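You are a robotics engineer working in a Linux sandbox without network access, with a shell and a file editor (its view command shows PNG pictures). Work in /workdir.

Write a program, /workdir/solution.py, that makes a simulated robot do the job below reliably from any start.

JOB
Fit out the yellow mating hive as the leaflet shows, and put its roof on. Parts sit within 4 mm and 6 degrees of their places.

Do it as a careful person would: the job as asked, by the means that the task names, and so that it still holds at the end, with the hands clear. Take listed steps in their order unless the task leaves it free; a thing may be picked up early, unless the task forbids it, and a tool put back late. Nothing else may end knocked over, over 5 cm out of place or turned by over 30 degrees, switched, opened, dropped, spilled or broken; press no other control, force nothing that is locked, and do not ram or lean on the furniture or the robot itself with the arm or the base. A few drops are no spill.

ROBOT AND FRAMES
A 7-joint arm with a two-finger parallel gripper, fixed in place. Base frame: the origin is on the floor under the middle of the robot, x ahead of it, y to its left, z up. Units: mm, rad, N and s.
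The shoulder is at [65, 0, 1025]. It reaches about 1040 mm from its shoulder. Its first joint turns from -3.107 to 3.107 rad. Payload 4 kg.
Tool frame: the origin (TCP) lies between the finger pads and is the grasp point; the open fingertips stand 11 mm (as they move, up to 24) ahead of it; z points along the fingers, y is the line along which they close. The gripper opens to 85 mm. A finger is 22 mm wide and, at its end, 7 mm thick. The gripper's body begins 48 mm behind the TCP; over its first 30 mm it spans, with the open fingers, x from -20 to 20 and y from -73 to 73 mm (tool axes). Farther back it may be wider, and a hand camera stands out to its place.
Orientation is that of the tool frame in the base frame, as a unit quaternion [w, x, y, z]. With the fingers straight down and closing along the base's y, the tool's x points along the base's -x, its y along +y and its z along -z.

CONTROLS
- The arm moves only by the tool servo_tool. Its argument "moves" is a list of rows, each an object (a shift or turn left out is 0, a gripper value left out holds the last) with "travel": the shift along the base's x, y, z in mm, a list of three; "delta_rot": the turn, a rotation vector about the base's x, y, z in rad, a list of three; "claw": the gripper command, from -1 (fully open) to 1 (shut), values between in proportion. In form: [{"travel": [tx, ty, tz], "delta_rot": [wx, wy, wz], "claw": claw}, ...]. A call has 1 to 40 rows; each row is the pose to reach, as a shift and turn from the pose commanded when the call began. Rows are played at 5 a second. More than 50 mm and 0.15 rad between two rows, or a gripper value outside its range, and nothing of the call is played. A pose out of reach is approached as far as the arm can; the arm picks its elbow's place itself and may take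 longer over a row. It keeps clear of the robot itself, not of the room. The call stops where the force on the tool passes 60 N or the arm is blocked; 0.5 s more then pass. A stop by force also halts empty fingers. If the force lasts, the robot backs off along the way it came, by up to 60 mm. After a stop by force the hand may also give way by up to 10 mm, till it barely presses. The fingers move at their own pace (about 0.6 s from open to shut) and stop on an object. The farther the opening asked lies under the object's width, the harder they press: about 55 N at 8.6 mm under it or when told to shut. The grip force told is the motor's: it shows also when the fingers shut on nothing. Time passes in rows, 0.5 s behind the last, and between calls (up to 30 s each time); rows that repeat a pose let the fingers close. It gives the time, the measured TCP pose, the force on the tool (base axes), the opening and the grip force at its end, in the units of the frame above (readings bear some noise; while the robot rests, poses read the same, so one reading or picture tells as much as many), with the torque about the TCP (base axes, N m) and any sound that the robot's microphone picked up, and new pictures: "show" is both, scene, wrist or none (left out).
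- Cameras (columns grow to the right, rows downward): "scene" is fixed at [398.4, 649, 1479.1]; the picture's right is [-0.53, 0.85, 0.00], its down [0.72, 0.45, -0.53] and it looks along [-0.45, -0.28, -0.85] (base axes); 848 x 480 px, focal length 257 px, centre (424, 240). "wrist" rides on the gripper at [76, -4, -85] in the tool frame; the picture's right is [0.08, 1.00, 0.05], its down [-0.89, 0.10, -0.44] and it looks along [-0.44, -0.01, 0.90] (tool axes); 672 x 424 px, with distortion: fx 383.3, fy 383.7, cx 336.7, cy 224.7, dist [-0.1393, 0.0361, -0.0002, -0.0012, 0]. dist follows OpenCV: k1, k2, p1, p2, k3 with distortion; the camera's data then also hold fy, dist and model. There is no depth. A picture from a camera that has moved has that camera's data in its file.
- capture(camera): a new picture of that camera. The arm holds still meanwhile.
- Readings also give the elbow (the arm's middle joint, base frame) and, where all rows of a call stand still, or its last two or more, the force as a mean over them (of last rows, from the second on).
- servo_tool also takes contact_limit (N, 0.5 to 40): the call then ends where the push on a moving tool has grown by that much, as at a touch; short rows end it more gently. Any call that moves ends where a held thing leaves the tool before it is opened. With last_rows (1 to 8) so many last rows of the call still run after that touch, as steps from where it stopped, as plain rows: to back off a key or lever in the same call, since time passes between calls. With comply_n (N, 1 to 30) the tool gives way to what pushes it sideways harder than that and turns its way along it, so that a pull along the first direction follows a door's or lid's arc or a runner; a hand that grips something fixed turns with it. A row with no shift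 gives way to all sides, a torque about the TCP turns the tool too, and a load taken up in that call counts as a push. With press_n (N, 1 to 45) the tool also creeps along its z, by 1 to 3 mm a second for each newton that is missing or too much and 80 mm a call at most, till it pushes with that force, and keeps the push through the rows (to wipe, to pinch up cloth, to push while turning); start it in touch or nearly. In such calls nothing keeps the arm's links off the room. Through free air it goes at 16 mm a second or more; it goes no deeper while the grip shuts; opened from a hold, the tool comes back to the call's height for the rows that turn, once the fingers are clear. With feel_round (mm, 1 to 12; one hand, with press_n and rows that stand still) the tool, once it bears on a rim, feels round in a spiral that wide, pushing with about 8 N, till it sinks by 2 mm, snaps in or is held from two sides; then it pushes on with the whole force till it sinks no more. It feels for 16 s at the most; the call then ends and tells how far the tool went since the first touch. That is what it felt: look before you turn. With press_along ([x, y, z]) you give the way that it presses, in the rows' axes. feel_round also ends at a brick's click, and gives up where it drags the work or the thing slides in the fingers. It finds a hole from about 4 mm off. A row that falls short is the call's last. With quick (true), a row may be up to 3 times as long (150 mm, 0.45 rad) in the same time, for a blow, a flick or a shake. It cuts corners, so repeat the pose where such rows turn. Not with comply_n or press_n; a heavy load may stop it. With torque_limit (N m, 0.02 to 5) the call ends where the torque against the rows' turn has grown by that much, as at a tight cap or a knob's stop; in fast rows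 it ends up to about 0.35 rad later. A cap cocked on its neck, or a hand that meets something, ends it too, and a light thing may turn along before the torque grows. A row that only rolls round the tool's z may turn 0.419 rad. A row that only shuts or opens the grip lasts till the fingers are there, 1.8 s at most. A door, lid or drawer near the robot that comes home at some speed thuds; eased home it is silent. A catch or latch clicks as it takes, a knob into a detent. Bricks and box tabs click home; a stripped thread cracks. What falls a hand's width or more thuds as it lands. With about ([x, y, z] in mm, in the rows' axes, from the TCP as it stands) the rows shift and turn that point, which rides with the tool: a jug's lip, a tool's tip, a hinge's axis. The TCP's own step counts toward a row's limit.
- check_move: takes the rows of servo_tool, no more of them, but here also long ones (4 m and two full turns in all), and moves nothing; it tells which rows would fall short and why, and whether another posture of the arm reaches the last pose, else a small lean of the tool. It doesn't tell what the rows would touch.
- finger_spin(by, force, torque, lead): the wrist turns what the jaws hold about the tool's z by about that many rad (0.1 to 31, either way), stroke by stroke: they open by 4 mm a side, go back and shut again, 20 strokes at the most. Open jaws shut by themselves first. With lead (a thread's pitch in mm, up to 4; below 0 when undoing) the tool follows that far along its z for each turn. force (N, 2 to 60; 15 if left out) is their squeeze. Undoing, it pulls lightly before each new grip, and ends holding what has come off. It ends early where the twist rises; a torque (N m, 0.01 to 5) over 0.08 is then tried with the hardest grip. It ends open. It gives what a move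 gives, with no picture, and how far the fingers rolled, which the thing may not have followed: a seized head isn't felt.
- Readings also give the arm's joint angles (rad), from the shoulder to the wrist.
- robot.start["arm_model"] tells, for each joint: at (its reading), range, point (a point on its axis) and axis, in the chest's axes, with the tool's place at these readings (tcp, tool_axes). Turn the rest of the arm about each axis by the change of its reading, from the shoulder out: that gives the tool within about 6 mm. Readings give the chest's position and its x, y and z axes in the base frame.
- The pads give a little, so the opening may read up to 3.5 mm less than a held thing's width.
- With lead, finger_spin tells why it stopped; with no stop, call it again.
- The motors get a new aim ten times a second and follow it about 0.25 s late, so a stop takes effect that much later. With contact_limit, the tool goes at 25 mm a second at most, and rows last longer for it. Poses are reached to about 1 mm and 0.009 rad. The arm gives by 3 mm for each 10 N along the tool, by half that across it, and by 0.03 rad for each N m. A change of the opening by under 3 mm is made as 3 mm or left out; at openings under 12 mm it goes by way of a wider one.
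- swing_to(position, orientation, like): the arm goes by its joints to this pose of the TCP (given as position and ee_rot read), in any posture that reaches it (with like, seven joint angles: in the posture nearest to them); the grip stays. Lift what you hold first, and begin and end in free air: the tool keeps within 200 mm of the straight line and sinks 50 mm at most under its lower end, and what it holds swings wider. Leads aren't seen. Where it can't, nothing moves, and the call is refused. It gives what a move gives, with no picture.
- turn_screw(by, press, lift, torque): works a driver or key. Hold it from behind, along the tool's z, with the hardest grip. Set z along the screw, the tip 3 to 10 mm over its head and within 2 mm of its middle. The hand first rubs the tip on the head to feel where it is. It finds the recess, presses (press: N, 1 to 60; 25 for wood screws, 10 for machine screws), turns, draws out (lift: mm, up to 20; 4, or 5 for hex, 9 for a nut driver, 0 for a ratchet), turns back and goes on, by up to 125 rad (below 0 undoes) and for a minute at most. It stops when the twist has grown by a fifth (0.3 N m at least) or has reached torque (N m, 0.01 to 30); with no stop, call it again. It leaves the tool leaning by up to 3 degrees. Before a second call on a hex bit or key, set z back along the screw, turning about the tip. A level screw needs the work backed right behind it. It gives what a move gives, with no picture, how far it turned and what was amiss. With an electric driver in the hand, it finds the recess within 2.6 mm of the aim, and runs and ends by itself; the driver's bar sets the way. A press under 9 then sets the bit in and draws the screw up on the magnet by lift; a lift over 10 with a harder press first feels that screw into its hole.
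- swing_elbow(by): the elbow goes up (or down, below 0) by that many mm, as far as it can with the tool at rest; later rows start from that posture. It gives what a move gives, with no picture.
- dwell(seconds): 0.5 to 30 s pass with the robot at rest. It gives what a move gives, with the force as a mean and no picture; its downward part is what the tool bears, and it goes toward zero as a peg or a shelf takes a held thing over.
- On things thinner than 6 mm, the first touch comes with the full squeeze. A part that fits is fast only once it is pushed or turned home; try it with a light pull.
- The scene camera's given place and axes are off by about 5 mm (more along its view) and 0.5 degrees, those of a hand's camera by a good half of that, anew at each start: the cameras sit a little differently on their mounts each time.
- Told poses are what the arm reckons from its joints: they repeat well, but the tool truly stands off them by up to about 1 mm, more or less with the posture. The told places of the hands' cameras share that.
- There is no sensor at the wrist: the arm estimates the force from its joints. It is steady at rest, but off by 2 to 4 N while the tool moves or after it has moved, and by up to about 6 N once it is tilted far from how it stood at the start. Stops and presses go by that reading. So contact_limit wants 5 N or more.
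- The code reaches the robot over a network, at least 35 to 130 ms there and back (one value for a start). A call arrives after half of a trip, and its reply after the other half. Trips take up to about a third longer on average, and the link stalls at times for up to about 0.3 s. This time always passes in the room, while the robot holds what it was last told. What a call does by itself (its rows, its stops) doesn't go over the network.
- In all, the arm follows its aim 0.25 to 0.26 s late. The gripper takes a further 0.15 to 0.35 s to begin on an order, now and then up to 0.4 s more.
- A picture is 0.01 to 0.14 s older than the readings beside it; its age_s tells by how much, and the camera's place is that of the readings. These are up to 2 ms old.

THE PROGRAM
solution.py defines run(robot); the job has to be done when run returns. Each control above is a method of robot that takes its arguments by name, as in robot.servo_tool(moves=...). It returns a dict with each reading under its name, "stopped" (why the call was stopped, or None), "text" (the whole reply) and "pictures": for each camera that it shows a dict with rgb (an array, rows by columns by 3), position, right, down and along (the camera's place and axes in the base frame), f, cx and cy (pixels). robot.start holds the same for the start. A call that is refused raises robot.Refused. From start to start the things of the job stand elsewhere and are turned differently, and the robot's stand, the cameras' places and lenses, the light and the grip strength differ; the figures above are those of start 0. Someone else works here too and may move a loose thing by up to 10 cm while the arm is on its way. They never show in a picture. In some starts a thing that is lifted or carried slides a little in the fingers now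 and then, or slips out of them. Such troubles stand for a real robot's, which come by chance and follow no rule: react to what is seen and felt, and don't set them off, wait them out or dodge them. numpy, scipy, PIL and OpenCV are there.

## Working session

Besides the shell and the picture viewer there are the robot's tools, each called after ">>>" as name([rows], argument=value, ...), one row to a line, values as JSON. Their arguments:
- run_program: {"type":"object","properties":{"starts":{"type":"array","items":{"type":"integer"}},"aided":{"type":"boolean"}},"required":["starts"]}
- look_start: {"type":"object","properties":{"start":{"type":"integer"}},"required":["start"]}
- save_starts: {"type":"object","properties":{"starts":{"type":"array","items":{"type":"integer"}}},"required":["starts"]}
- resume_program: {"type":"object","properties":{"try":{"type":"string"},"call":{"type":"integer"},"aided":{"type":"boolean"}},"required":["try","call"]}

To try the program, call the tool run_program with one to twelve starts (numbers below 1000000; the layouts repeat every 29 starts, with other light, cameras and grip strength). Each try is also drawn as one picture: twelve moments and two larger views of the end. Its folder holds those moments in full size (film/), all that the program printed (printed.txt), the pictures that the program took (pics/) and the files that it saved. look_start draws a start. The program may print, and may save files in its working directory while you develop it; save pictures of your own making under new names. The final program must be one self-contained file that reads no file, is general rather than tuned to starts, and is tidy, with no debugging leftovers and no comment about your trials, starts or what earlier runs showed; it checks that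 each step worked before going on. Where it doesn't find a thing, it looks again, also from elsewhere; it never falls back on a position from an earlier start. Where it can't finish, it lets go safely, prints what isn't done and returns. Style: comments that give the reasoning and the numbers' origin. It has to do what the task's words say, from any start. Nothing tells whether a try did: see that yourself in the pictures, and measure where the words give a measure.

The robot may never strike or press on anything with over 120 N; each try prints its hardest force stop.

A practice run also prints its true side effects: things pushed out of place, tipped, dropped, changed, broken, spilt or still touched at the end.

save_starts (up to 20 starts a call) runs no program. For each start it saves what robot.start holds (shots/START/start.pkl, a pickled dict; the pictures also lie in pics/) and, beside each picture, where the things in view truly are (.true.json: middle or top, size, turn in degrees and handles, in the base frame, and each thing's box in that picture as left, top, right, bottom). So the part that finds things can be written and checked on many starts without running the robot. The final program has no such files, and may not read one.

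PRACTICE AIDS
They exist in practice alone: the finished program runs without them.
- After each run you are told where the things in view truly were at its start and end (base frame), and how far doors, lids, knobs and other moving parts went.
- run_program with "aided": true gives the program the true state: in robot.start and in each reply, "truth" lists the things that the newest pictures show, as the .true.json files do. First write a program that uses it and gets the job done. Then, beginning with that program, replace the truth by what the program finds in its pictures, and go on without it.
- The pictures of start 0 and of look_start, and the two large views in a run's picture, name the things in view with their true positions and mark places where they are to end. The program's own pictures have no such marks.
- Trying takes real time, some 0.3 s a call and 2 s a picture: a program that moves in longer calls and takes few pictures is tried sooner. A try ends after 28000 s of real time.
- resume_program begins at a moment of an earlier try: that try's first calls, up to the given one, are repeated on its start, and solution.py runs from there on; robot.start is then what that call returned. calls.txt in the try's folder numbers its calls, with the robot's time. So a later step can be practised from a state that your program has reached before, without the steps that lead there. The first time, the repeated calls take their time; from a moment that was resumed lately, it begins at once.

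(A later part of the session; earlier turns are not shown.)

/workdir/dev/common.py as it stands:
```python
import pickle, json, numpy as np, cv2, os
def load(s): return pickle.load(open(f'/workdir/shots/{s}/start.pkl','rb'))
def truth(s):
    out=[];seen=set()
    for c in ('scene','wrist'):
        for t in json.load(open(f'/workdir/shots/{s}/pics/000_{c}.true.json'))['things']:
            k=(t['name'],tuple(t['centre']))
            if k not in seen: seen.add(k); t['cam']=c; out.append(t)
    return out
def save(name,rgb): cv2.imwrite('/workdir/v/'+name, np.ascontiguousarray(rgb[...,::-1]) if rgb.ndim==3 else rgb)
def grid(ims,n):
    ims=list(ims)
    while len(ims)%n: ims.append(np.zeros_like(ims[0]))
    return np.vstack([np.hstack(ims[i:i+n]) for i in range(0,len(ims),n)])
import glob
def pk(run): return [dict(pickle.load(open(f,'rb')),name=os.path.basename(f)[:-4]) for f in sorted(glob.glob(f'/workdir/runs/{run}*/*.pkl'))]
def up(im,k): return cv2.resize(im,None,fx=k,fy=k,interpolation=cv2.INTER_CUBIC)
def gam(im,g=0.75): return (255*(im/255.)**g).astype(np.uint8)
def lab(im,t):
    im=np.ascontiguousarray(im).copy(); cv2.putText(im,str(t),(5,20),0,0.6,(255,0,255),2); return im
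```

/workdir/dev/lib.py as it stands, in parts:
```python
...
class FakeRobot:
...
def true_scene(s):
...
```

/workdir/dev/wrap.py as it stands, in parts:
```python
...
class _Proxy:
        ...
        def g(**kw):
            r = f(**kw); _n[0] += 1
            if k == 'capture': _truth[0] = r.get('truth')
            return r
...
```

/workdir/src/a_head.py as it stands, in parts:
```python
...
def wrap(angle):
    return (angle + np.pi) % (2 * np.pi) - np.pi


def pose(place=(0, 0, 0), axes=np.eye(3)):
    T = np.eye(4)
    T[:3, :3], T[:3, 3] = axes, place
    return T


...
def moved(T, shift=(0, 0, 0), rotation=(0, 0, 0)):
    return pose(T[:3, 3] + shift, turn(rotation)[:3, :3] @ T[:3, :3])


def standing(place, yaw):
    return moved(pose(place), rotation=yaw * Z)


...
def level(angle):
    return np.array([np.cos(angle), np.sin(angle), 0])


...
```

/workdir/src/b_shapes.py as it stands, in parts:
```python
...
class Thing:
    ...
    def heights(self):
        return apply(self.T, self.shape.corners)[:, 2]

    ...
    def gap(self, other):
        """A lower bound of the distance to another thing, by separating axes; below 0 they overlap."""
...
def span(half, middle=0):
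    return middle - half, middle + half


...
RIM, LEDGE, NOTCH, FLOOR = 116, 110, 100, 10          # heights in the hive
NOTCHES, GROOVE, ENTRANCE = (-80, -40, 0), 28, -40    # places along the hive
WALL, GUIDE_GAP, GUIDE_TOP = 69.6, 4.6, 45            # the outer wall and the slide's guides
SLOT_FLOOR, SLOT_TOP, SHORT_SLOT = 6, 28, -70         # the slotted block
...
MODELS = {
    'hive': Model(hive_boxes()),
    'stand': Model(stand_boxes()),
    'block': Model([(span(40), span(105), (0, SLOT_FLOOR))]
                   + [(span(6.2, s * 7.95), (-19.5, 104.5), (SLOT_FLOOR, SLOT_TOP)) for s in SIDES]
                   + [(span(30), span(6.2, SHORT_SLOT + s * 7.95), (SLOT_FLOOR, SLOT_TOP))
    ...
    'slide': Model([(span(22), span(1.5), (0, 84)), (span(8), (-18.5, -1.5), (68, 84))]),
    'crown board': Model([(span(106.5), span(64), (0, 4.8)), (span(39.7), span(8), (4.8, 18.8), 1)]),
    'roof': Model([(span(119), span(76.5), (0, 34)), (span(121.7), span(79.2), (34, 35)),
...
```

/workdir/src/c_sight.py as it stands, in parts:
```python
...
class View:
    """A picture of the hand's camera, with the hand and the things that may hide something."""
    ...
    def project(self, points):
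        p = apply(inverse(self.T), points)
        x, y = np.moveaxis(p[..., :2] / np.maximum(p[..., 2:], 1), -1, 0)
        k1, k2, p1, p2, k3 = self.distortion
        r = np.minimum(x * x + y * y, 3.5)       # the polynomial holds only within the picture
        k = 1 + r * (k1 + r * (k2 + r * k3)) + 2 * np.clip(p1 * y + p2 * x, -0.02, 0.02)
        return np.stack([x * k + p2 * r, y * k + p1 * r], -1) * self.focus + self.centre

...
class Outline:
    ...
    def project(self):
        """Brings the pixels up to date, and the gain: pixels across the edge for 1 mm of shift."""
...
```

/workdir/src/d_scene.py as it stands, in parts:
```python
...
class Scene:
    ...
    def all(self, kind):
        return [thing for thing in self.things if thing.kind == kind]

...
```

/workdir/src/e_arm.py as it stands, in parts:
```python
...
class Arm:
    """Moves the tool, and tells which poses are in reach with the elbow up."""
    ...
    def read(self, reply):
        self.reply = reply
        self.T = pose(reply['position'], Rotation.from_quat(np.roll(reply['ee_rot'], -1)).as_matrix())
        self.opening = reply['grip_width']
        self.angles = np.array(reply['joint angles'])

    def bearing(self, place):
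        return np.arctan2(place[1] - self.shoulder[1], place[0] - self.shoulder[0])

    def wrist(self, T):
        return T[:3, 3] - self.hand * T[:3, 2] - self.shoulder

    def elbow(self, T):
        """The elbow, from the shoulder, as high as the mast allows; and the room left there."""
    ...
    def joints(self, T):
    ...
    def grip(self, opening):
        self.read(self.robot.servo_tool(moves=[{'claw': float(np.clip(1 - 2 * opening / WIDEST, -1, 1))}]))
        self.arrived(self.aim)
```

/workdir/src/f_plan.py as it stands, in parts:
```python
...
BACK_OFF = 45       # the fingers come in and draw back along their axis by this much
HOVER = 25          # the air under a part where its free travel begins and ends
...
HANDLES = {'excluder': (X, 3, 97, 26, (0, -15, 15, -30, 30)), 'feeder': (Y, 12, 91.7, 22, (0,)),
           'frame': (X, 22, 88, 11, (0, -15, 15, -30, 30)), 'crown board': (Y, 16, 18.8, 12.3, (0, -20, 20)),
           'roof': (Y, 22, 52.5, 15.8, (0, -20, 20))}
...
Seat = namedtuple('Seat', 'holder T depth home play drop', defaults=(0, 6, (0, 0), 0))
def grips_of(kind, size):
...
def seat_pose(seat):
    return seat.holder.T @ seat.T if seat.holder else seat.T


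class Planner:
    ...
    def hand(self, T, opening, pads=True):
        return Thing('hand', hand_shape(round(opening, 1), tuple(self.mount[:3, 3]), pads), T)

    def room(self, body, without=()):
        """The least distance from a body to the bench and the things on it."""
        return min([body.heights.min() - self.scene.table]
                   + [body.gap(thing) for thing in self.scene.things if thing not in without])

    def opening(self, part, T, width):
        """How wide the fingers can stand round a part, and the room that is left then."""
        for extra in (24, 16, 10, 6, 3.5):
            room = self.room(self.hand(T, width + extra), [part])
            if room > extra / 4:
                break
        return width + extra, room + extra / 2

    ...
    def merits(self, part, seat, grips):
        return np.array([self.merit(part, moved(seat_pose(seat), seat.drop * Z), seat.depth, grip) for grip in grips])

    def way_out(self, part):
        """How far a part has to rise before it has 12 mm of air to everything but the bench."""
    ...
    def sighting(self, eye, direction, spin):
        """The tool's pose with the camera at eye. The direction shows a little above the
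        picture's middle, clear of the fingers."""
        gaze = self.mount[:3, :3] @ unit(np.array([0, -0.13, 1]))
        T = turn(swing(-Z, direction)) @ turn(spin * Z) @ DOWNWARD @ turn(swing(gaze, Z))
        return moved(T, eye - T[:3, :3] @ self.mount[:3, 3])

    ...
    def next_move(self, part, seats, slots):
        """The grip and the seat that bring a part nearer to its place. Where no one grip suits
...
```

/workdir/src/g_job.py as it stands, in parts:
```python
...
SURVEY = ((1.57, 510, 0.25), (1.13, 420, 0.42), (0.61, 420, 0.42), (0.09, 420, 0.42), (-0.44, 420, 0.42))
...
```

View /workdir/v/b.png

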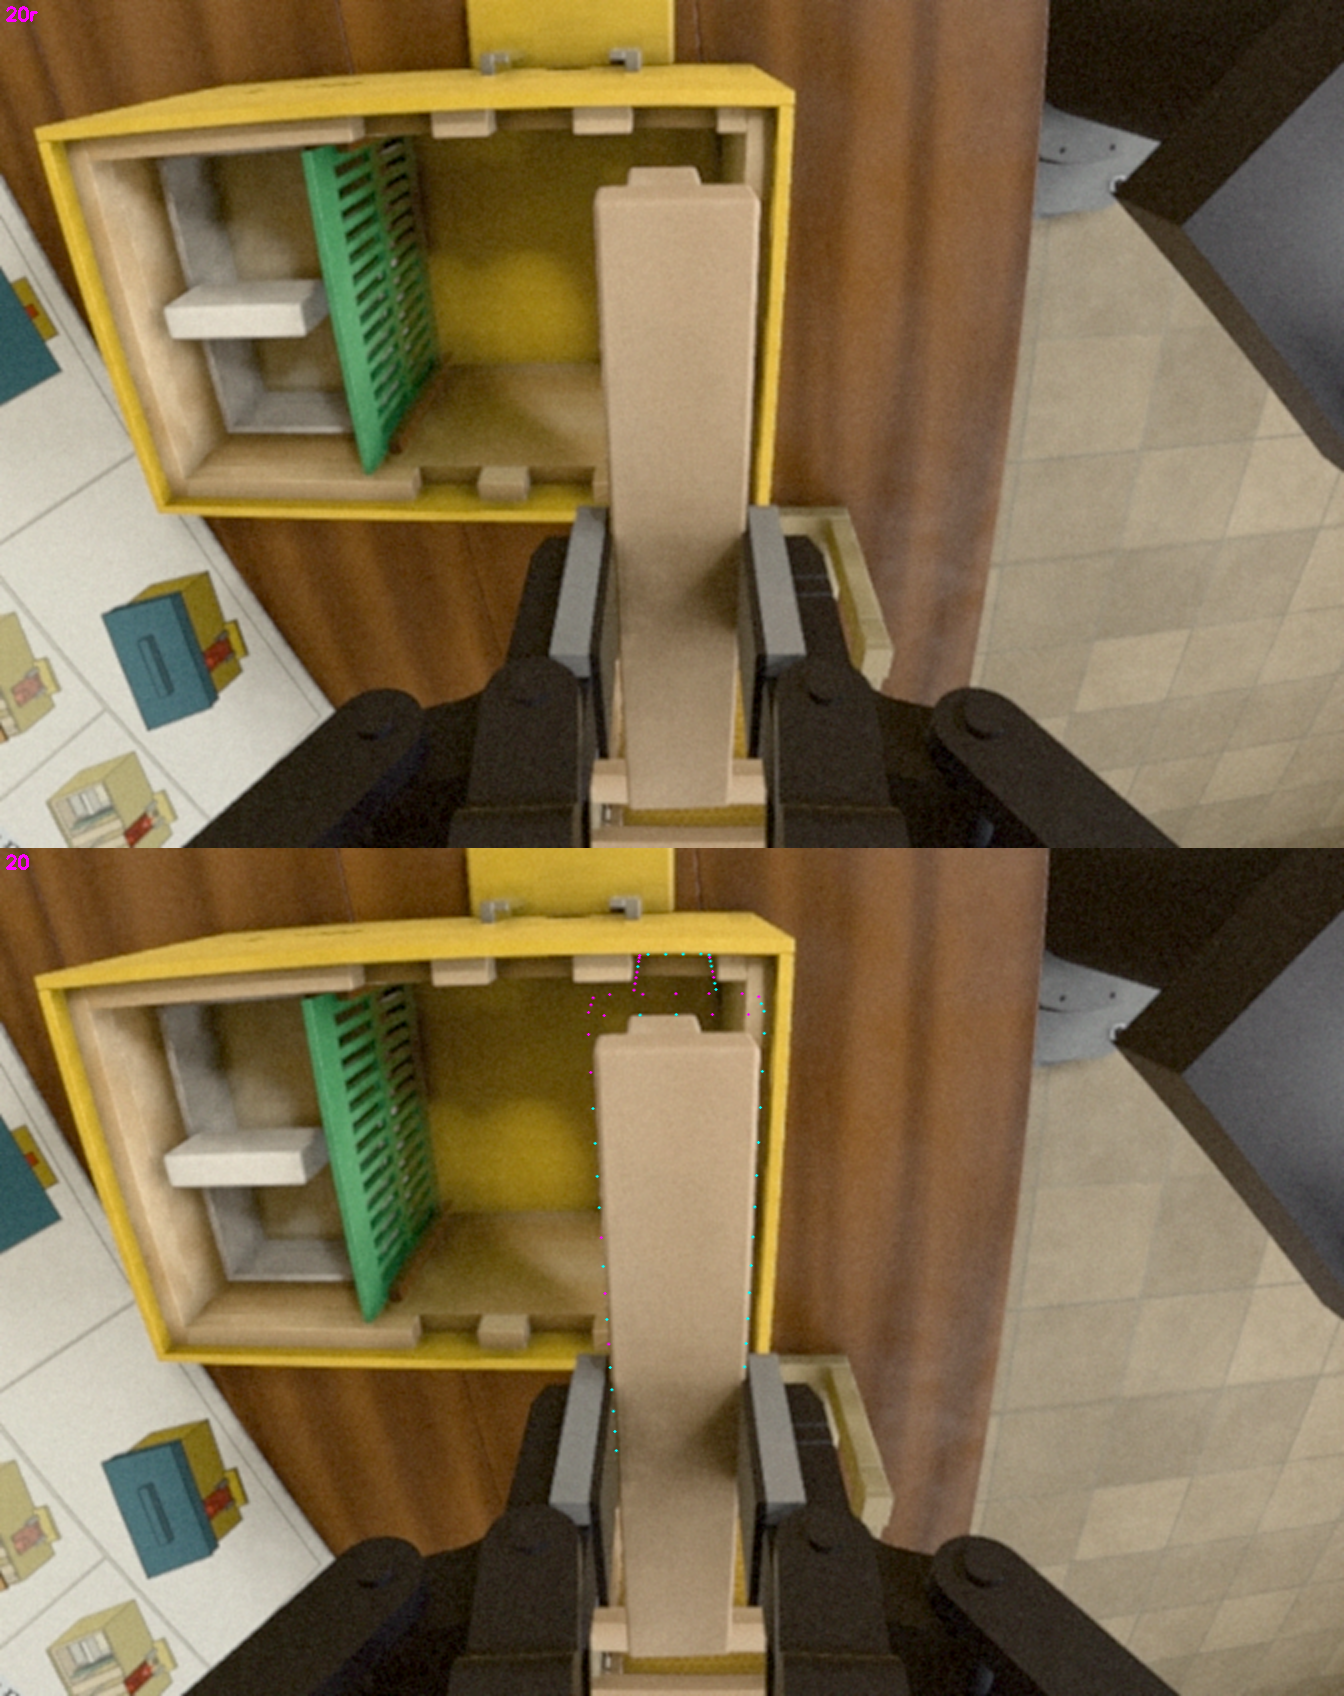

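View /workdir/v/a.png

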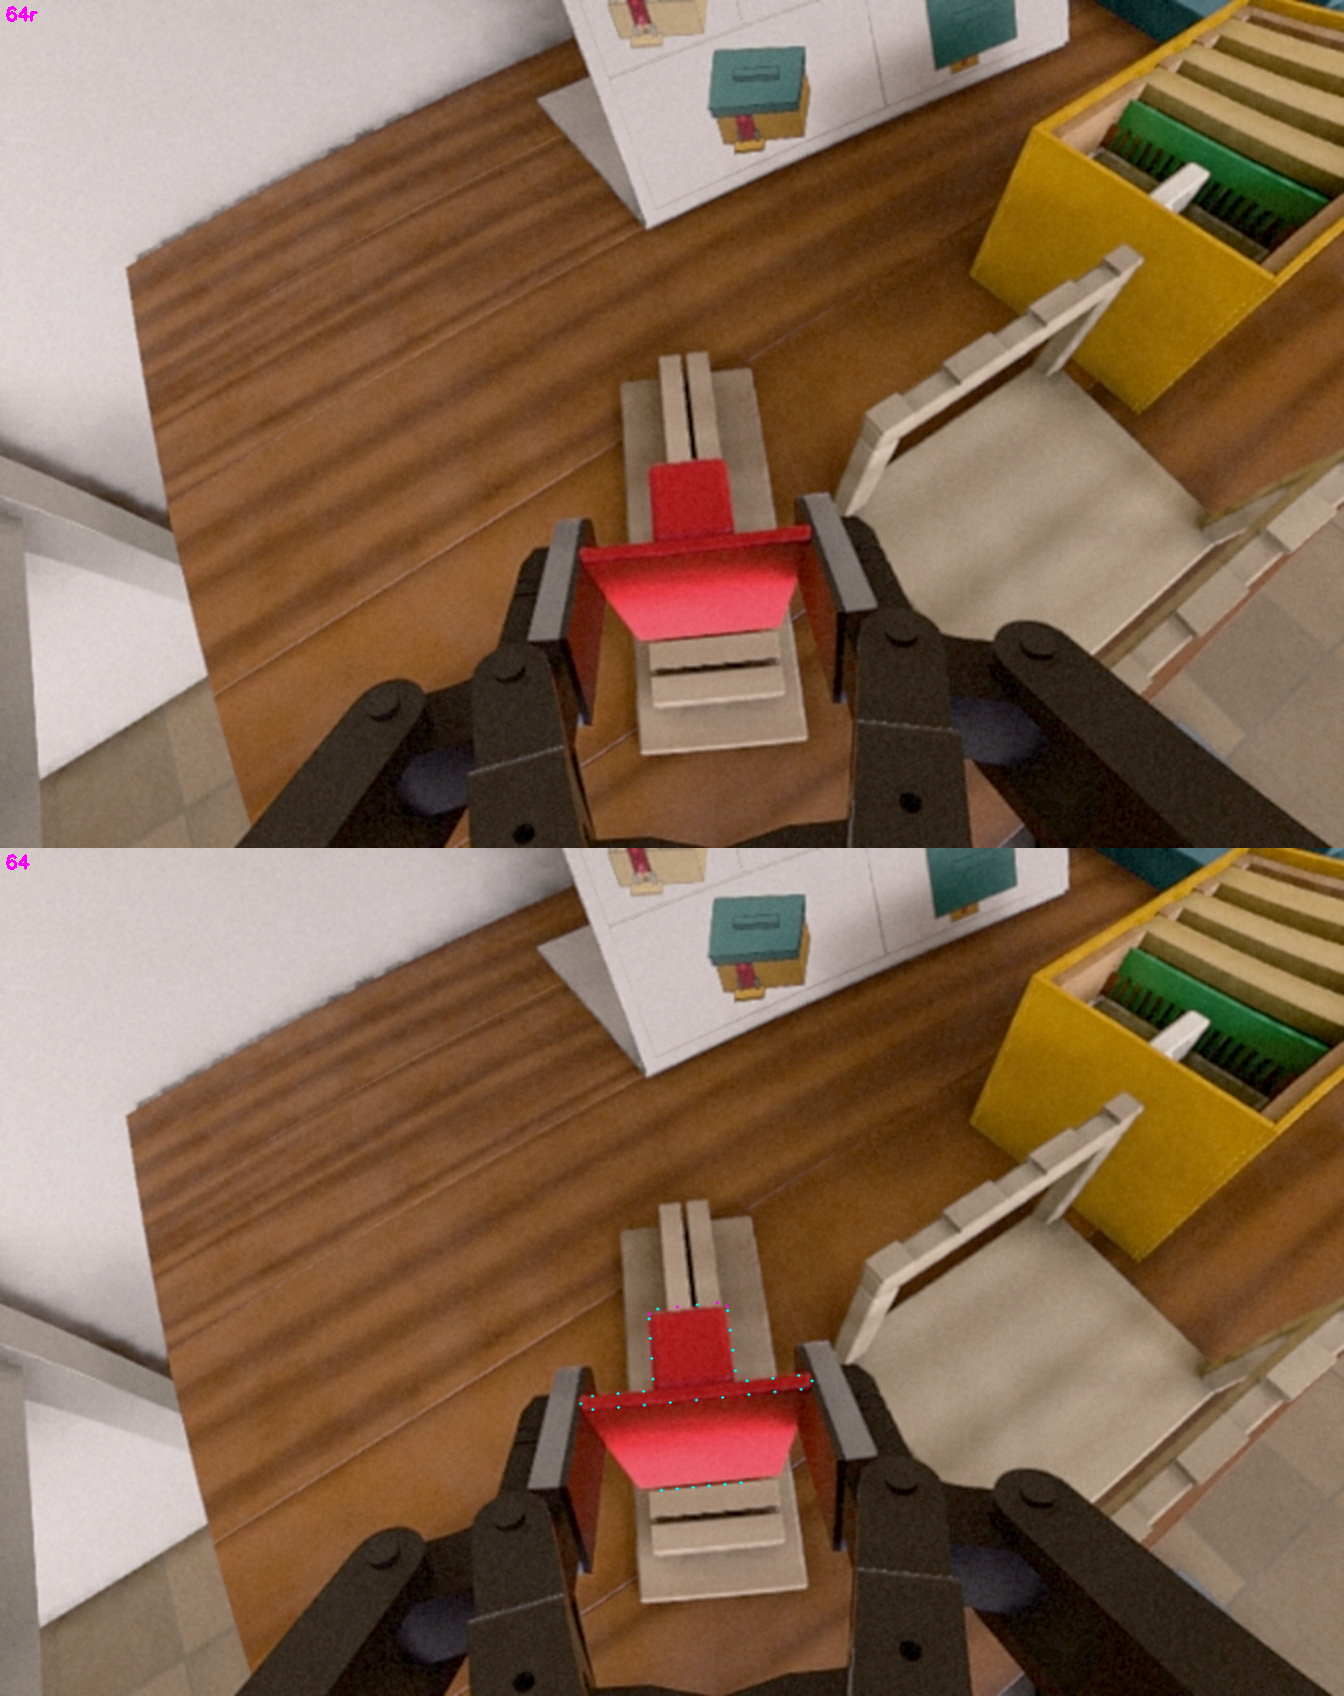

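```bash
cd /workdir; cat runs/016_start0/log.txt | cut -c1-250; cat runs/016_start0/calls.txt | cut -c1-400; tail -12 runs/016_start4/log.txt | cut -c1-200; tail -4 runs/016_start4/calls.txt | cut -c1-400; ls runs/016_start0; cd dev; cat > t17.py <<'E'
from lib import *
for s in range(0,29):
    st=load(s); a=Arm(FakeRobot(st)); print(s,a.T[:3,3],a.angles,a.joints(a.T),a.shoulder)
S,P=true_scene(0);a=P.arm
for b,far,lean in SURVEY:
    T=P.sighting(a.shoulder+far*level(b)+250*Z,lean*level(b)-Z,b); print(T[:3,3],a.joints(T),a.elbow(T),a.wrist(T))
print(a.limits,a.upper,a.lower,a.hand)
E
python t17.py
```

```text
   #1 t1 swing [ -21.  391. 1068.] e [-39.4 -50.3 -34.6] [-205.1  -75.8  634.3] F [0.4, -0.5, -1.9] w 85.3 stops so far: 1 stopped: the arm was blocked (arm near the robot's body)
TROUBLE the arm was blocked (arm near the robot's body); the commanded pose is now the measured one
TROUBLE the arm refused a swing: it found no way there; nothing moved
END real 1 cpu 1 calls 1
1 1.4 s swing_to
   #131 t275 swing [  466.    37.  1154.] e [-0.1 -0.3 -0.3] [ 0.7  0.2  4.2] F [0.9, 1.6, 0.5] w 20.8
   #133 t277 swing [ 430. -173. 1154.] e [ 0.2  0.2 -0. ] [ 0.3  0.8 -2.8] F [1.1, 1.5, 1.1] w 20.8
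  find roof True 0.73 [ 749.5 -118.2  764.7] moved 1
  find crown board True 0.66 [526.  -78.7 748.4] moved 1
  find hive True 0.70 [ 591.6  181.6  794.8] moved 1
  find frame True 0.67 [ 426.9  473.2  801.5] moved 4
  find stand True 0.71 [ 427.5  421.2  789.2] moved 1
  find block True 0.74 [ 461.5  598.3  752.9] moved 0
  find slide True 0.74 [ 614.6  461.2  743.9] moved 5
PUT cpu 41
TROUBLE the arm refused a swing: it found no way there; nothing moved
END real 255 cpu 41 calls 134
131 275.1 s swing_to
132 275.2 s capture
133 277.4 s swing_to
134 277.5 s capture
calls.txt
film
film.png
fits.pickle
log.txt
pics
printed.txt
solution.py
start.pickle
0 [ -14.9  375.9 1066.5] [ 1.57  0.19 -0.23  1.58  0.04  1.37  1.33] [ 1.03  0.27 -0.96  1.59  0.22  1.4   1.13] [  59.9    -0.18 1024.8 ]
1 [ 473.6  168.6 1049.3] [-0.14  0.45 -0.81  1.42  0.32  1.41  2.46] [ 0.39  0.33  0.    1.44 -0.    1.36  2.76] [  60.     0.1 1024.7]
2 [ 348.3  261.8 1097.4] [ 0.61  0.19 -0.15  1.48  0.03  1.47  2.38] [ 0.74  0.18  0.    1.49 -0.    1.47  2.4 ] [  59.9    -0.18 1024.7 ]
3 [ 270.3  404.7 1031.6] [ 1.09  0.37  0.    1.45 -0.    1.32  2.05] [ 1.09  0.37 -0.    1.45 -0.    1.33  2.05] [  60.3    -0.11 1024.9 ]
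4 [ 414.  -199.6 1092.4] [-0.01  0.25  0.67  1.47 -0.15  1.48 -2.46] [-0.51  0.22  0.    1.45  0.    1.46 -2.63] [  60.      0.09 1024.9 ]
5 [ 266.7  374.  1075.2] [ 1.03  0.28 -0.04  1.43  0.01  1.43  2.07] [ 1.07  0.28 -0.    1.43 -0.    1.43  2.08] [  60.    0. 1025.]
6 [ 202.2  390.1 1042.9] [ 1.21  0.27 -0.02  1.56  0.01  1.32  1.92] [ 1.22  0.27 -0.    1.56  0.    1.32  1.92] [  59.9    0.1 1024.7]
7 [ 393.2  238.6 1122.5] [ 0.5   0.24 -0.16  1.35  0.04  1.56  2.48] [ 0.62  0.23 -0.    1.35  0.    1.56  2.52] [  60.2   -0.1 1025. ]
8 [ 460.   -32.2 1049.1] [ 2.13 -0.76  1.44  1.61  0.75  1.63  2.45] [-0.08  0.23  0.    1.59 -0.    1.32 -3.06] [  60.1    0.1 1024.8]
9 [ 457.4  293.7 1055.2] [ 0.52  0.46 -0.19  1.24  0.08  1.45  2.44] [ 0.64  0.45  0.    1.25 -0.    1.45  2.5 ] [  60.2   -0.1 1024.8]
10 [ 328.1  322.3 1034.7] [ 0.87  0.28 -0.01  1.56  0.    1.3   2.27] [ 0.88  0.28  0.    1.56 -0.    1.3   2.26] [  60.     0.1 1024.7]
11 [ 438.5  263.1 1091.1] [ 0.44  0.37 -0.25  1.26  0.09  1.52  2.46] [ 0.61  0.36 -0.    1.27  0.    1.51  2.53] [  60.1     0.08 1024.8 ]
12 [ 347.7  300.8 1058.3] [ 0.72  0.26 -0.11  1.51  0.03  1.37  2.31] [ 0.81  0.26 -0.    1.52 -0.    1.37  2.34] [  60.1    0.1 1024.7]
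13 [ 391.2  241.1 1116.2] [ 0.51  0.24 -0.16  1.36  0.04  1.55  2.48] [0.63 0.23 0.   1.37 0.   1.55 2.51] [  59.9     0.11 1024.8 ]
14 [ 375.8  264.9 1053.3] [ 0.51  0.27 -0.24  1.53  0.07  1.35  2.38] [ 0.7   0.25 -0.    1.54  0.    1.35  2.44] [  60.    0. 1025.]
15 [ 479.   256.8 1076. ] [ 0.32  0.47 -0.39  1.19  0.17  1.52  2.46] [ 0.55  0.44  0.    1.2  -0.    1.5   2.59] [  60.1    -0.18 1024.8 ]
16 [ 176.1  424.9 1056.8] [ 1.31  0.32  0.01  1.44 -0.    1.38  1.84] [ 1.3   0.32 -0.    1.44  0.    1.38  1.84] [  59.9     0.09 1024.7 ]
17 [ 442.3  315.5 1038.3] [ 0.64  0.46 -0.07  1.28  0.03  1.4   2.43] [ 0.69  0.46  0.    1.29 -0.    1.4   2.45] [  59.9    -0.02 1024.8 ]
18 [  94.9  364.1 1097.3] [ 1.45  0.13 -0.03  1.55  0.    1.46  1.67] [ 1.48  0.13  0.    1.56 -0.    1.46  1.67] [  60.1    -0.11 1024.7 ]
19 [ 367.2  276.9 1037.9] [ 0.61  0.27 -0.16  1.57  0.04  1.3   2.37] [ 0.73  0.27  0.    1.57 -0.    1.3   2.41] [  60.    -0.1 1024.9]
20 [ 283.3  247.6 1121.6] [ 0.82  0.05 -0.02  1.57  0.    1.53  2.31] [ 0.84  0.05 -0.    1.57  0.    1.53  2.3 ] [  60.      0.02 1024.7 ]
21 [  93.5  450.5 1067.1] [ 1.51  0.34  0.03  1.38 -0.01  1.43  1.66] [ 1.5   0.34 -0.    1.38 -0.    1.42  1.64] [  59.9    -0.03 1024.9 ]
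22 [ 275.7  368.1 1081.2] [ 1.02  0.28 -0.03  1.42  0.01  1.45  2.1 ] [ 1.04  0.28  0.    1.42 -0.    1.45  2.1 ] [  60.    -0.1 1024.8]
23 [ 472.   187.6 1039.5] [-0.03  0.44 -0.7   1.42  0.28  1.38  2.46] [ 0.43  0.35 -0.    1.44  0.    1.34  2.71] [  60.1     0.18 1024.8 ]
24 [ 405.1  217.  1100.6] [ 0.14  0.27 -0.57  1.41  0.15  1.5   2.44] [ 0.56  0.23  0.    1.42 -0.    1.49  2.58] [  60.1     0.01 1024.9 ]
25 [ 453.6  -75.5 1047.4] [ 0.22  0.24  0.53  1.6  -0.12  1.33 -2.81] [-0.19  0.23  0.    1.59 -0.    1.32 -2.95] [  60.2     0.22 1024.6 ]
26 [ 443.8  314.  1081.9] [ 0.64  0.45 -0.07  1.16  0.03  1.53  2.43] [ 0.69  0.45 -0.    1.17  0.    1.53  2.45] [  60.1    -0.01 1025.  ]
27 [ 459.   -23.1 1080.3] [ 2.17 -0.76  1.37  1.53  0.76  1.74  2.42] [-0.06  0.21 -0.    1.51 -0.    1.42 -3.08] [  60.      0.12 1024.9 ]
28 [ 485.9  243.2 1012.1] [ 0.24  0.5  -0.45  1.36  0.22  1.33  2.44] [ 0.52  0.46  0.    1.37 -0.    1.31  2.62] [  59.9    -0.01 1024.8 ]
[  65.96  491.35 1161.96] [ 1.57  0.02  0.    1.62  0.03  0.93 -0.01] (array([ -0.01,  10.51, 420.64]), np.float64(30.07063080397721)) [ -0.32 324.1  397.38]
[ 243.76  376.27 1160.46] [ 1.13 -0.23  0.    1.94  0.03  0.71 -0.02] (array([-41.49, -88.57, 409.24]), np.float64(93.14556971618859)) [ 90.72 193.65 367.4 ]
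[ 406.5   235.16 1160.46] [ 0.61 -0.23 -0.    1.94  0.03  0.71 -0.02] (array([-80.01, -56.24, 409.24]), np.float64(123.568933448872)) [174.95 122.98 367.4 ]
[ 477.62   31.83 1160.46] [ 0.09 -0.23 -0.    1.94  0.03  0.71 -0.02] (array([-97.38,  -9.05, 409.24]), np.float64(98.8983458774006)) [212.93  19.79 367.4 ]
[ 436.49 -183.73 1160.46] [-0.44 -0.23  0.    1.94  0.03  0.71 -0.02] (array([-88.6 ,  41.42, 409.24]), np.float64(50.183683041297996)) [193.73 -90.57 367.4 ]
[3.05 2.2  3.05 2.53 3.05 2.04 3.05] 420.7684885818441 314.44897074324797 309.50008077544663
```

```bash
cd /workdir; python - <<'E'
import re
def sub(f,a,b):
    s=open(f).read(); assert s.count(a)==1,(f,a,s.count(a)); open(f,'w').write(s.replace(a,b))
open('dev/ed.py','w').write('''def sub(f,a,b):
    f='/workdir/'+f; s=open(f).read(); assert s.count(a)==1,(f,a,s.count(a)); open(f,'w').write(s.replace(a,b))
def between(f,a,b,new):
    f='/workdir/'+f; s=open(f).read(); assert s.count(a)==1,(f,a,s.count(a)); i=s.index(a); j=s.index(b,i) if b else len(s); open(f,'w').write(s[:i]+new+s[j:])
''')
sub('src/b_shapes.py',"(span(39.7), span(8), (4.8, 18.8), 1)","(span(40), span(9), (4.8, 18.8), 1)")
sub('src/f_plan.py',"(Y, 16, 18.8, 12.3,","(Y, 18, 18.8, 12.3,")
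E
cd dev; cat > p2.py <<'E'
from lib import *
import sys,time
for s in range(int(sys.argv[1]),29,2):
    S,P=true_scene(s); h=S.all('hive')[0]; k=S.size; t0=time.time(); row=[]; a=P.arm
    def seats(h,place,depth,n=2): return [Seat(h,standing(k*np.array(place),y),depth*k) for y in (0,np.pi)[:n]]
    S.all('excluder')[0].T=seat_pose(seats(h,(GROOVE,0,FLOOR),106)[0]); S.all('feeder')[0].T=seat_pose(seats(h,(68,0,FLOOR),106)[0])
    for f,x in zip(S.all('frame'),NOTCHES): f.T=seat_pose(seats(h,(x,0,22),94)[0])
    sl=S.all('slide')[0]; b=S.all('block')[0]; fin=seats(h,(ENTRANCE,-WALL-2.3,FLOOR),35,1); slots=seats(b,(0,SHORT_SLOT,6),22)
    def pol(T,ax): return '%3.0f@%3.0f/%4.0f'%(np.linalg.norm((T[:3,3]-a.shoulder)[:2]),np.degrees(a.bearing(T[:3,3])),np.degrees(wrap(np.arctan2(ax[1],ax[0])-a.bearing(T[:3,3]))))
    F=seat_pose(fin[0]); Q=seat_pose(slots[0])
    row+=['slide',pol(sl.T,sl.T[:3,2]),'knob' if sl.T[2,1]>0 else 'flat','slot',pol(Q,-Q[:3,1]),'fin',pol(F,-F[:3,1])]
    G=grips_of('slide',k); row+=['n',(P.merits(sl,Seat(None,sl.T,P.way_out(sl)),G)>-np.inf).sum(),(P.merits(sl,fin[0],G)>-np.inf).sum()]
    for i in range(4):
        try: g,seat=P.next_move(sl,fin,slots)
        except Trouble: row.append('NONE'); break
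        row.append('%s(%.0f,%.0f)'%(seat.holder and seat.holder.kind,np.degrees(np.arccos(-g.T[2,2])),g.width)); sl.T=seat_pose(seat)
        if seat.holder is h: break
    print('%2d'%s,*row,'%.0fs'%(time.time()-t0),flush=True)
E
export OMP_NUM_THREADS=1; (python p2.py 0 > o1 & python p2.py 1 > o2; wait); sort -n o1 o2
```

```text
 0 slide 649@103/-140 knob slot 732@ 89/ 146 fin 552@ 66/ 144 n 22 12 NONE 1s
 1 slide 465@ 73/  40 knob slot 602@ 71/ 111 fin 578@ 26/   7 n 19 3 block(55,44) hive(10,16) 1s
 2 slide 557@ 97/  42 knob slot 684@ 93/ 120 fin 374@ 49/ -99 n 18 17 block(65,43) hive(0,16) 1s
 3 slide 750@ 89/ 138 knob slot 582@ 96/ 121 fin 478@ 44/ -96 n 18 19 block(55,43) hive(20,16) 1s
 4 slide 753@ 42/-144 knob slot 662@ 59/ 148 fin 503@ 16/-117 n 17 16 block(35,41) hive(0,15) 1s
 5 slide 654@ 67/ 105 knob slot 653@ 97/ 125 fin 596@ 52/-118 n 0 19 NONE 1s
 6 slide 768@ 72/  76 knob slot 733@ 93/ 135 fin 704@ 57/ -29 n 0 0 NONE 0s
 7 slide 663@ 84/ -73 knob slot 577@ 79/ 137 fin 609@ 33/  39 n 27 6 block(65,42) hive(5,15) 1s
 8 slide 751@ 81/  47 knob slot 709@ 79/ 127 fin 675@ 44/  17 n 11 2 NONE 1s
 9 slide 801@ 73/ -55 knob slot 608@ 80/ 142 fin 634@ 44/  96 n 4 16 NONE 1s
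10 slide 617@ 86/ 173 knob slot 631@ 86/ 155 fin 467@ 48/ 164 n 8 8 block(65,42) hive(5,15) 1s
11 slide 680@ 80/  -6 knob slot 548@ 76/ 159 fin 380@ 40/ 172 n 8 3 NONE 0s
12 slide 745@ 79/ 135 knob slot 595@ 81/ 130 fin 736@ 43/  -1 n 20 0 NONE 1s
13 slide 682@ 95/ -70 knob slot 564@ 92/ 130 fin 389@ 47/-131 n 23 15 NONE 1s
14 slide 708@ 72/ 100 knob slot 710@ 91/ 121 fin 583@ 62/  69 n 12 12 NONE 1s
15 slide 730@ 84/ 103 knob slot 595@ 89/ 145 fin 507@ 50/ 176 n 16 4 block(55,41) hive(5,15) 0s
16 slide 520@ 60/ 163 knob slot 552@102/ 127 fin 567@ 52/-179 n 10 5 block(45,41) hive(10,15) 1s
17 slide 667@116/-158 knob slot 663@101/ 129 fin 458@ 54/ -63 n 12 16 block(25,41) hive(0,15) 1s
18 slide 721@ 88/ -33 flat slot 653@ 88/ 124 fin 656@ 42/  20 n 2 4 NONE 1s
19 slide 622@ 25/  84 knob slot 605@ 59/ 133 fin 442@ 17/ 165 n 24 5 block(75,42) hive(5,15) 1s
20 slide 612@ 81/ -14 knob slot 568@100/ 100 fin 584@ 47/  -5 n 8 3 NONE 1s
21 slide 887@ 84/ 176 knob slot 701@ 86/ 139 fin 521@ 52/  96 n 4 16 NONE 1s
22 slide 494@ 64/ -19 knob slot 557@ 83/ 111 fin 455@ 36/-122 n 11 16 block(55,42) hive(20,15) 1s
23 slide 802@ 69/ 140 knob slot 706@ 92/ 121 fin 527@ 50/-161 n 12 13 NONE 1s
24 slide 448@ 68/ -66 knob slot 578@100/ 138 fin 672@ 51/   8 n 10 1 NONE 1s
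25 slide 598@ 61/  84 knob slot 586@ 80/ 164 fin 413@ 41/-163 n 37 6 block(45,42) hive(10,15) 1s
26 slide 734@ 59/  25 knob slot 698@ 76/ 120 fin 473@ 38/ -83 n 11 18 NONE 1s
27 slide 543@ 54/  98 knob slot 572@ 80/ 128 fin 488@ 42/ 177 n 8 3 block(65,44) hive(10,16) 1s
28 slide 630@ 66/   3 knob slot 537@ 84/ 137 fin 570@ 39/ 169 n 7 7 NONE 0s
```

```bash
cd /workdir/dev; cat > p3.py <<'E'
from lib import *
import sys,time
def why(P,part,T,depth,grip):
    tool=T@grip.T; a=P.arm
    poses = tool, tool @ pose(-BACK_OFF * Z), moved(tool, (depth + HOVER) * Z)
    for T in poses:
        w=a.wrist(T)
        if np.linalg.norm(w)>a.stretch: return 'far'
        if np.linalg.norm(w[:2])<170: return 'near'
        if a.elbow(T)[1]<0: return 'mast'
        q=a.joints(T); j=a.limits - abs(q) - (0.2, 0.2, 0.2, 0.08, 0.2, 0.05, 0.2)
        if j.min()<0: return 'q%d'%(j.argmin()+1)
        if abs(q[5])<.2: return 'sing'
    if np.ptp([a.joints(T) for T in poses], axis=0).max() > 1.4: return 'flip'
    for T in poses:
        h=P.hand(T,grip.width+16,pads=False)
        if P.room(h,[part])<1: return 'B'+min([(h.heights.min()-P.scene.table,'tab')]+[(h.gap(t),t.kind[:3]) for t in P.scene.things if t is not part])[1]
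    if P.opening(part,tool,grip.width)[1]<1:
        h=P.hand(tool,grip.width+3.5); return 'F'+min([(h.heights.min()-P.scene.table,'tab')]+[(h.gap(t),t.kind[:3]) for t in P.scene.things if t is not part])[1]
    return 'OK'
def setup(s):
    S,P=true_scene(s); h=S.all('hive')[0]; k=S.size
    def seats(h,place,depth,n=2): return [Seat(h,standing(k*np.array(place),y),depth*k) for y in (0,np.pi)[:n]]
    S.bench=[t.middle for t in S.things if t.kind in MODELS]
    S.all('excluder')[0].T=seat_pose(seats(h,(GROOVE,0,FLOOR),106)[0]); S.all('feeder')[0].T=seat_pose(seats(h,(68,0,FLOOR),106)[0])
    for f,x in zip(S.all('frame'),NOTCHES): f.T=seat_pose(seats(h,(x,0,22),94)[0])
    sl=S.all('slide')[0]; b=S.all('block')[0]; fin=seats(h,(ENTRANCE,-WALL-2.3,FLOOR),35,1); slots=seats(b,(0,SHORT_SLOT,6),22)
    return S,P,sl,fin,slots
if __name__=='__main__':
  for s in map(int,sys.argv[1:]):
    S,P,sl,fin,slots=setup(s); G=grips_of('slide',S.size); E=[g for g in G if g.width>30 and g.cost==0]; K=[g for g in G if g.width<30]
    def row(n,T,d,G): w=[why(P,sl,T,d,g) for g in G]; print(s,n,*['%s/%s'%p for p in zip(w[::2],w[1::2])])
    row('pick %d'%P.way_out(sl),sl.T,P.way_out(sl),E)
    for q in slots: row('slot',seat_pose(q),q.depth,E[:16])
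E
sed -i 's/^    S.all(.excluder.)\[0\].T=/    S.bench=[t.middle for t in S.things if t.kind in MODELS]; &/; s/;     S.all/; S.all/' p2.py; export OMP_NUM_THREADS=1; (python p2.py 0 > o1 & python p2.py 1 > o2; wait); sort -n o1 o2 | grep -i none;  python p3.py 0 5 6 8 9 11 13 14
```

```text
 0 slide 649@103/-140 knob slot 732@ 89/ 146 fin 552@ 66/ 144 n 22 12 NONE 6s
 5 slide 654@ 67/ 105 knob slot 653@ 97/ 125 fin 596@ 52/-118 n 0 19 NONE 8s
 6 slide 768@ 72/  76 knob slot 733@ 93/ 135 fin 704@ 57/ -29 n 0 0 NONE 0s
 8 slide 751@ 81/  47 knob slot 709@ 79/ 127 fin 675@ 44/  17 n 11 2 NONE 6s
 9 slide 801@ 73/ -55 knob slot 608@ 80/ 142 fin 634@ 44/  96 n 4 16 None(125,41) block(65,41) hive(10,15) 6s
11 slide 680@ 80/  -6 knob slot 548@ 76/ 159 fin 380@ 40/ 172 n 8 3 None(85,41) block(45,41) hive(0,15) 4s
12 slide 745@ 79/ 135 knob slot 595@ 81/ 130 fin 736@ 43/  -1 n 20 0 NONE 1s
13 slide 682@ 95/ -70 knob slot 564@ 92/ 130 fin 389@ 47/-131 n 23 15 None(95,43) block(35,43) hive(10,16) 8s
14 slide 708@ 72/ 100 knob slot 710@ 91/ 121 fin 583@ 62/  69 n 12 12 NONE 3s
18 slide 721@ 88/ -33 flat slot 653@ 88/ 124 fin 656@ 42/  20 n 2 4 None(110,15) block(40,15) hive(0,15) 3s
20 slide 612@ 81/ -14 knob slot 568@100/ 100 fin 584@ 47/  -5 n 8 3 None(85,43) block(45,43) hive(10,16) 6s
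21 slide 887@ 84/ 176 knob slot 701@ 86/ 139 fin 521@ 52/  96 n 4 16 NONE 3s
23 slide 802@ 69/ 140 knob slot 706@ 92/ 121 fin 527@ 50/-161 n 12 13 NONE 4s
24 slide 448@ 68/ -66 knob slot 578@100/ 138 fin 672@ 51/   8 n 10 1 None(105,41) block(45,41) hive(0,15) 8s
26 slide 734@ 59/  25 knob slot 698@ 76/ 120 fin 473@ 38/ -83 n 11 18 None(105,42) block(55,42) hive(0,15) 8s
28 slide 630@ 66/   3 knob slot 537@ 84/ 137 fin 570@ 39/ 169 n 7 7 None(85,43) block(25,43) hive(10,16) 7s
0 pick 0 q7/Bsta Bsta/Bsta Bsta/Bsta Bsta/Bsta OK/OK OK/OK OK/OK OK/OK OK/OK mast/mast far/far far/far
0 slot far/far far/far far/far far/far far/far far/far far/far far/far
0 slot Bsta/Bsta Bsta/Bsta Bsta/Bsta flip/flip Bsta/Bsta Bsta/Bsta Bsta/Bsta Bsta/Btab
5 pick 110 Bsta/Bsta Bsta/Bsta Bsta/Bsta Bsta/Bsta Bsta/Bsta Bsta/Bsta Bsta/Bsta Bsta/Bhiv Bhiv/Bhiv Bhiv/Bhiv Bhiv/Bhiv far/far
5 slot OK/OK far/far far/far far/far far/far far/far far/far far/far
5 slot OK/OK OK/OK OK/OK OK/OK OK/OK mast/mast mast/mast mast/mast
6 pick 0 far/far far/far far/far far/far far/far far/far far/far far/far far/far far/far far/far far/far
6 slot far/far far/far far/far far/far far/far far/far far/far far/far
6 slot OK/OK OK/OK OK/OK flip/flip OK/OK OK/OK OK/Btab OK/Btab
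8 pick 5 far/far far/far far/far far/far far/far far/far far/far far/far OK/OK OK/OK OK/Bblo OK/Bblo
8 slot far/far far/far far/far far/far far/far far/far far/far far/far
8 slot OK/OK OK/OK OK/OK OK/OK OK/OK OK/OK OK/OK OK/Btab
9 pick 0 far/far far/far far/far far/far far/far far/far far/far far/far far/far far/far far/far OK/Btab
9 slot OK/OK far/far far/far far/far far/far far/far far/far far/far
9 slot OK/OK OK/OK OK/OK flip/flip OK/OK OK/OK OK/q7 q6/q7
11 pick 0 far/far far/far far/far far/far far/far far/far far/far OK/q7 OK/q7 OK/q7 sing/sing OK/q7
11 slot OK/OK q7/OK q6/q6 far/far far/far far/far far/far far/far
11 slot OK/OK OK/OK flip/flip OK/q7 OK/q7 OK/q7 mast/q7 q6/q7
13 pick 0 far/far far/far far/far far/far far/far far/far OK/OK OK/OK OK/OK OK/OK OK/OK OK/OK
13 slot OK/OK OK/OK OK/OK far/far far/far far/far far/far far/far
13 slot OK/OK OK/OK OK/OK flip/flip OK/OK OK/OK q6/q6 q6/q6
14 pick 0 far/far far/far Bsta/Bsta Bsta/Bsta Bsta/Bsta Bsta/Bsta OK/OK OK/OK OK/OK far/far far/far far/far
14 slot far/far far/far far/far far/far far/far far/far far/far far/far
14 slot OK/OK OK/OK OK/OK flip/flip OK/OK OK/OK mast/mast mast/mast
```

```bash
cd /workdir/dev; cat > t18.py <<'E'
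from lib import *
ims=[]
for s in (0,29,5,34,6,35,8,37,12,14,21,23):
    st=load(s); p=st['pictures']['scene']; v=View(p,[],[]); t=[t for t in truth(s) if t['name']=='entrance slide'][0]
    c=v.project(np.array(t['centre'],float)).astype(int); im=cv2.copyMakeBorder(p['rgb'],100,100,100,100,0)
    ims.append(lab(up(gam(im[c[1]+100-65:c[1]+100+65,c[0]+100-85:c[0]+100+85]),2),'%d %s'%(s,t['tilt']))); print(s,t['centre'],t['yaw'],t['tilt'],t['foot_top_z'])
save('a.png',grid(ims,4))
E
python t18.py
```

```text
0 [-52.0, 607.0, 747.0] 53.0 76 [728.0, 766.0]
29 [-55.0, 610.0, 747.0] 53.0 76 [728.0, 766.0]
5 [276.0, 607.0, 741.0] -98.0 76 [721.0, 761.0]
34 [271.0, 606.0, 741.0] -93.0 76 [721.0, 761.0]
6 [258.0, 754.0, 751.0] -122.0 76 [732.0, 770.0]
35 [259.0, 754.0, 751.0] -122.0 76 [732.0, 770.0]
8 [150.0, 774.0, 749.0] -142.0 76 [730.0, 767.0]
37 [150.0, 773.0, 749.0] -142.0 76 [730.0, 767.0]
12 [169.0, 708.0, 751.0] -56.0 76 [732.0, 770.0]
14 [239.0, 679.0, 735.0] -98.0 76 [716.0, 755.0]
21 [140.0, 841.0, 739.0] -10.0 76 [719.0, 758.0]
23 [307.0, 732.0, 748.0] -61.0 76 [730.0, 766.0]
```

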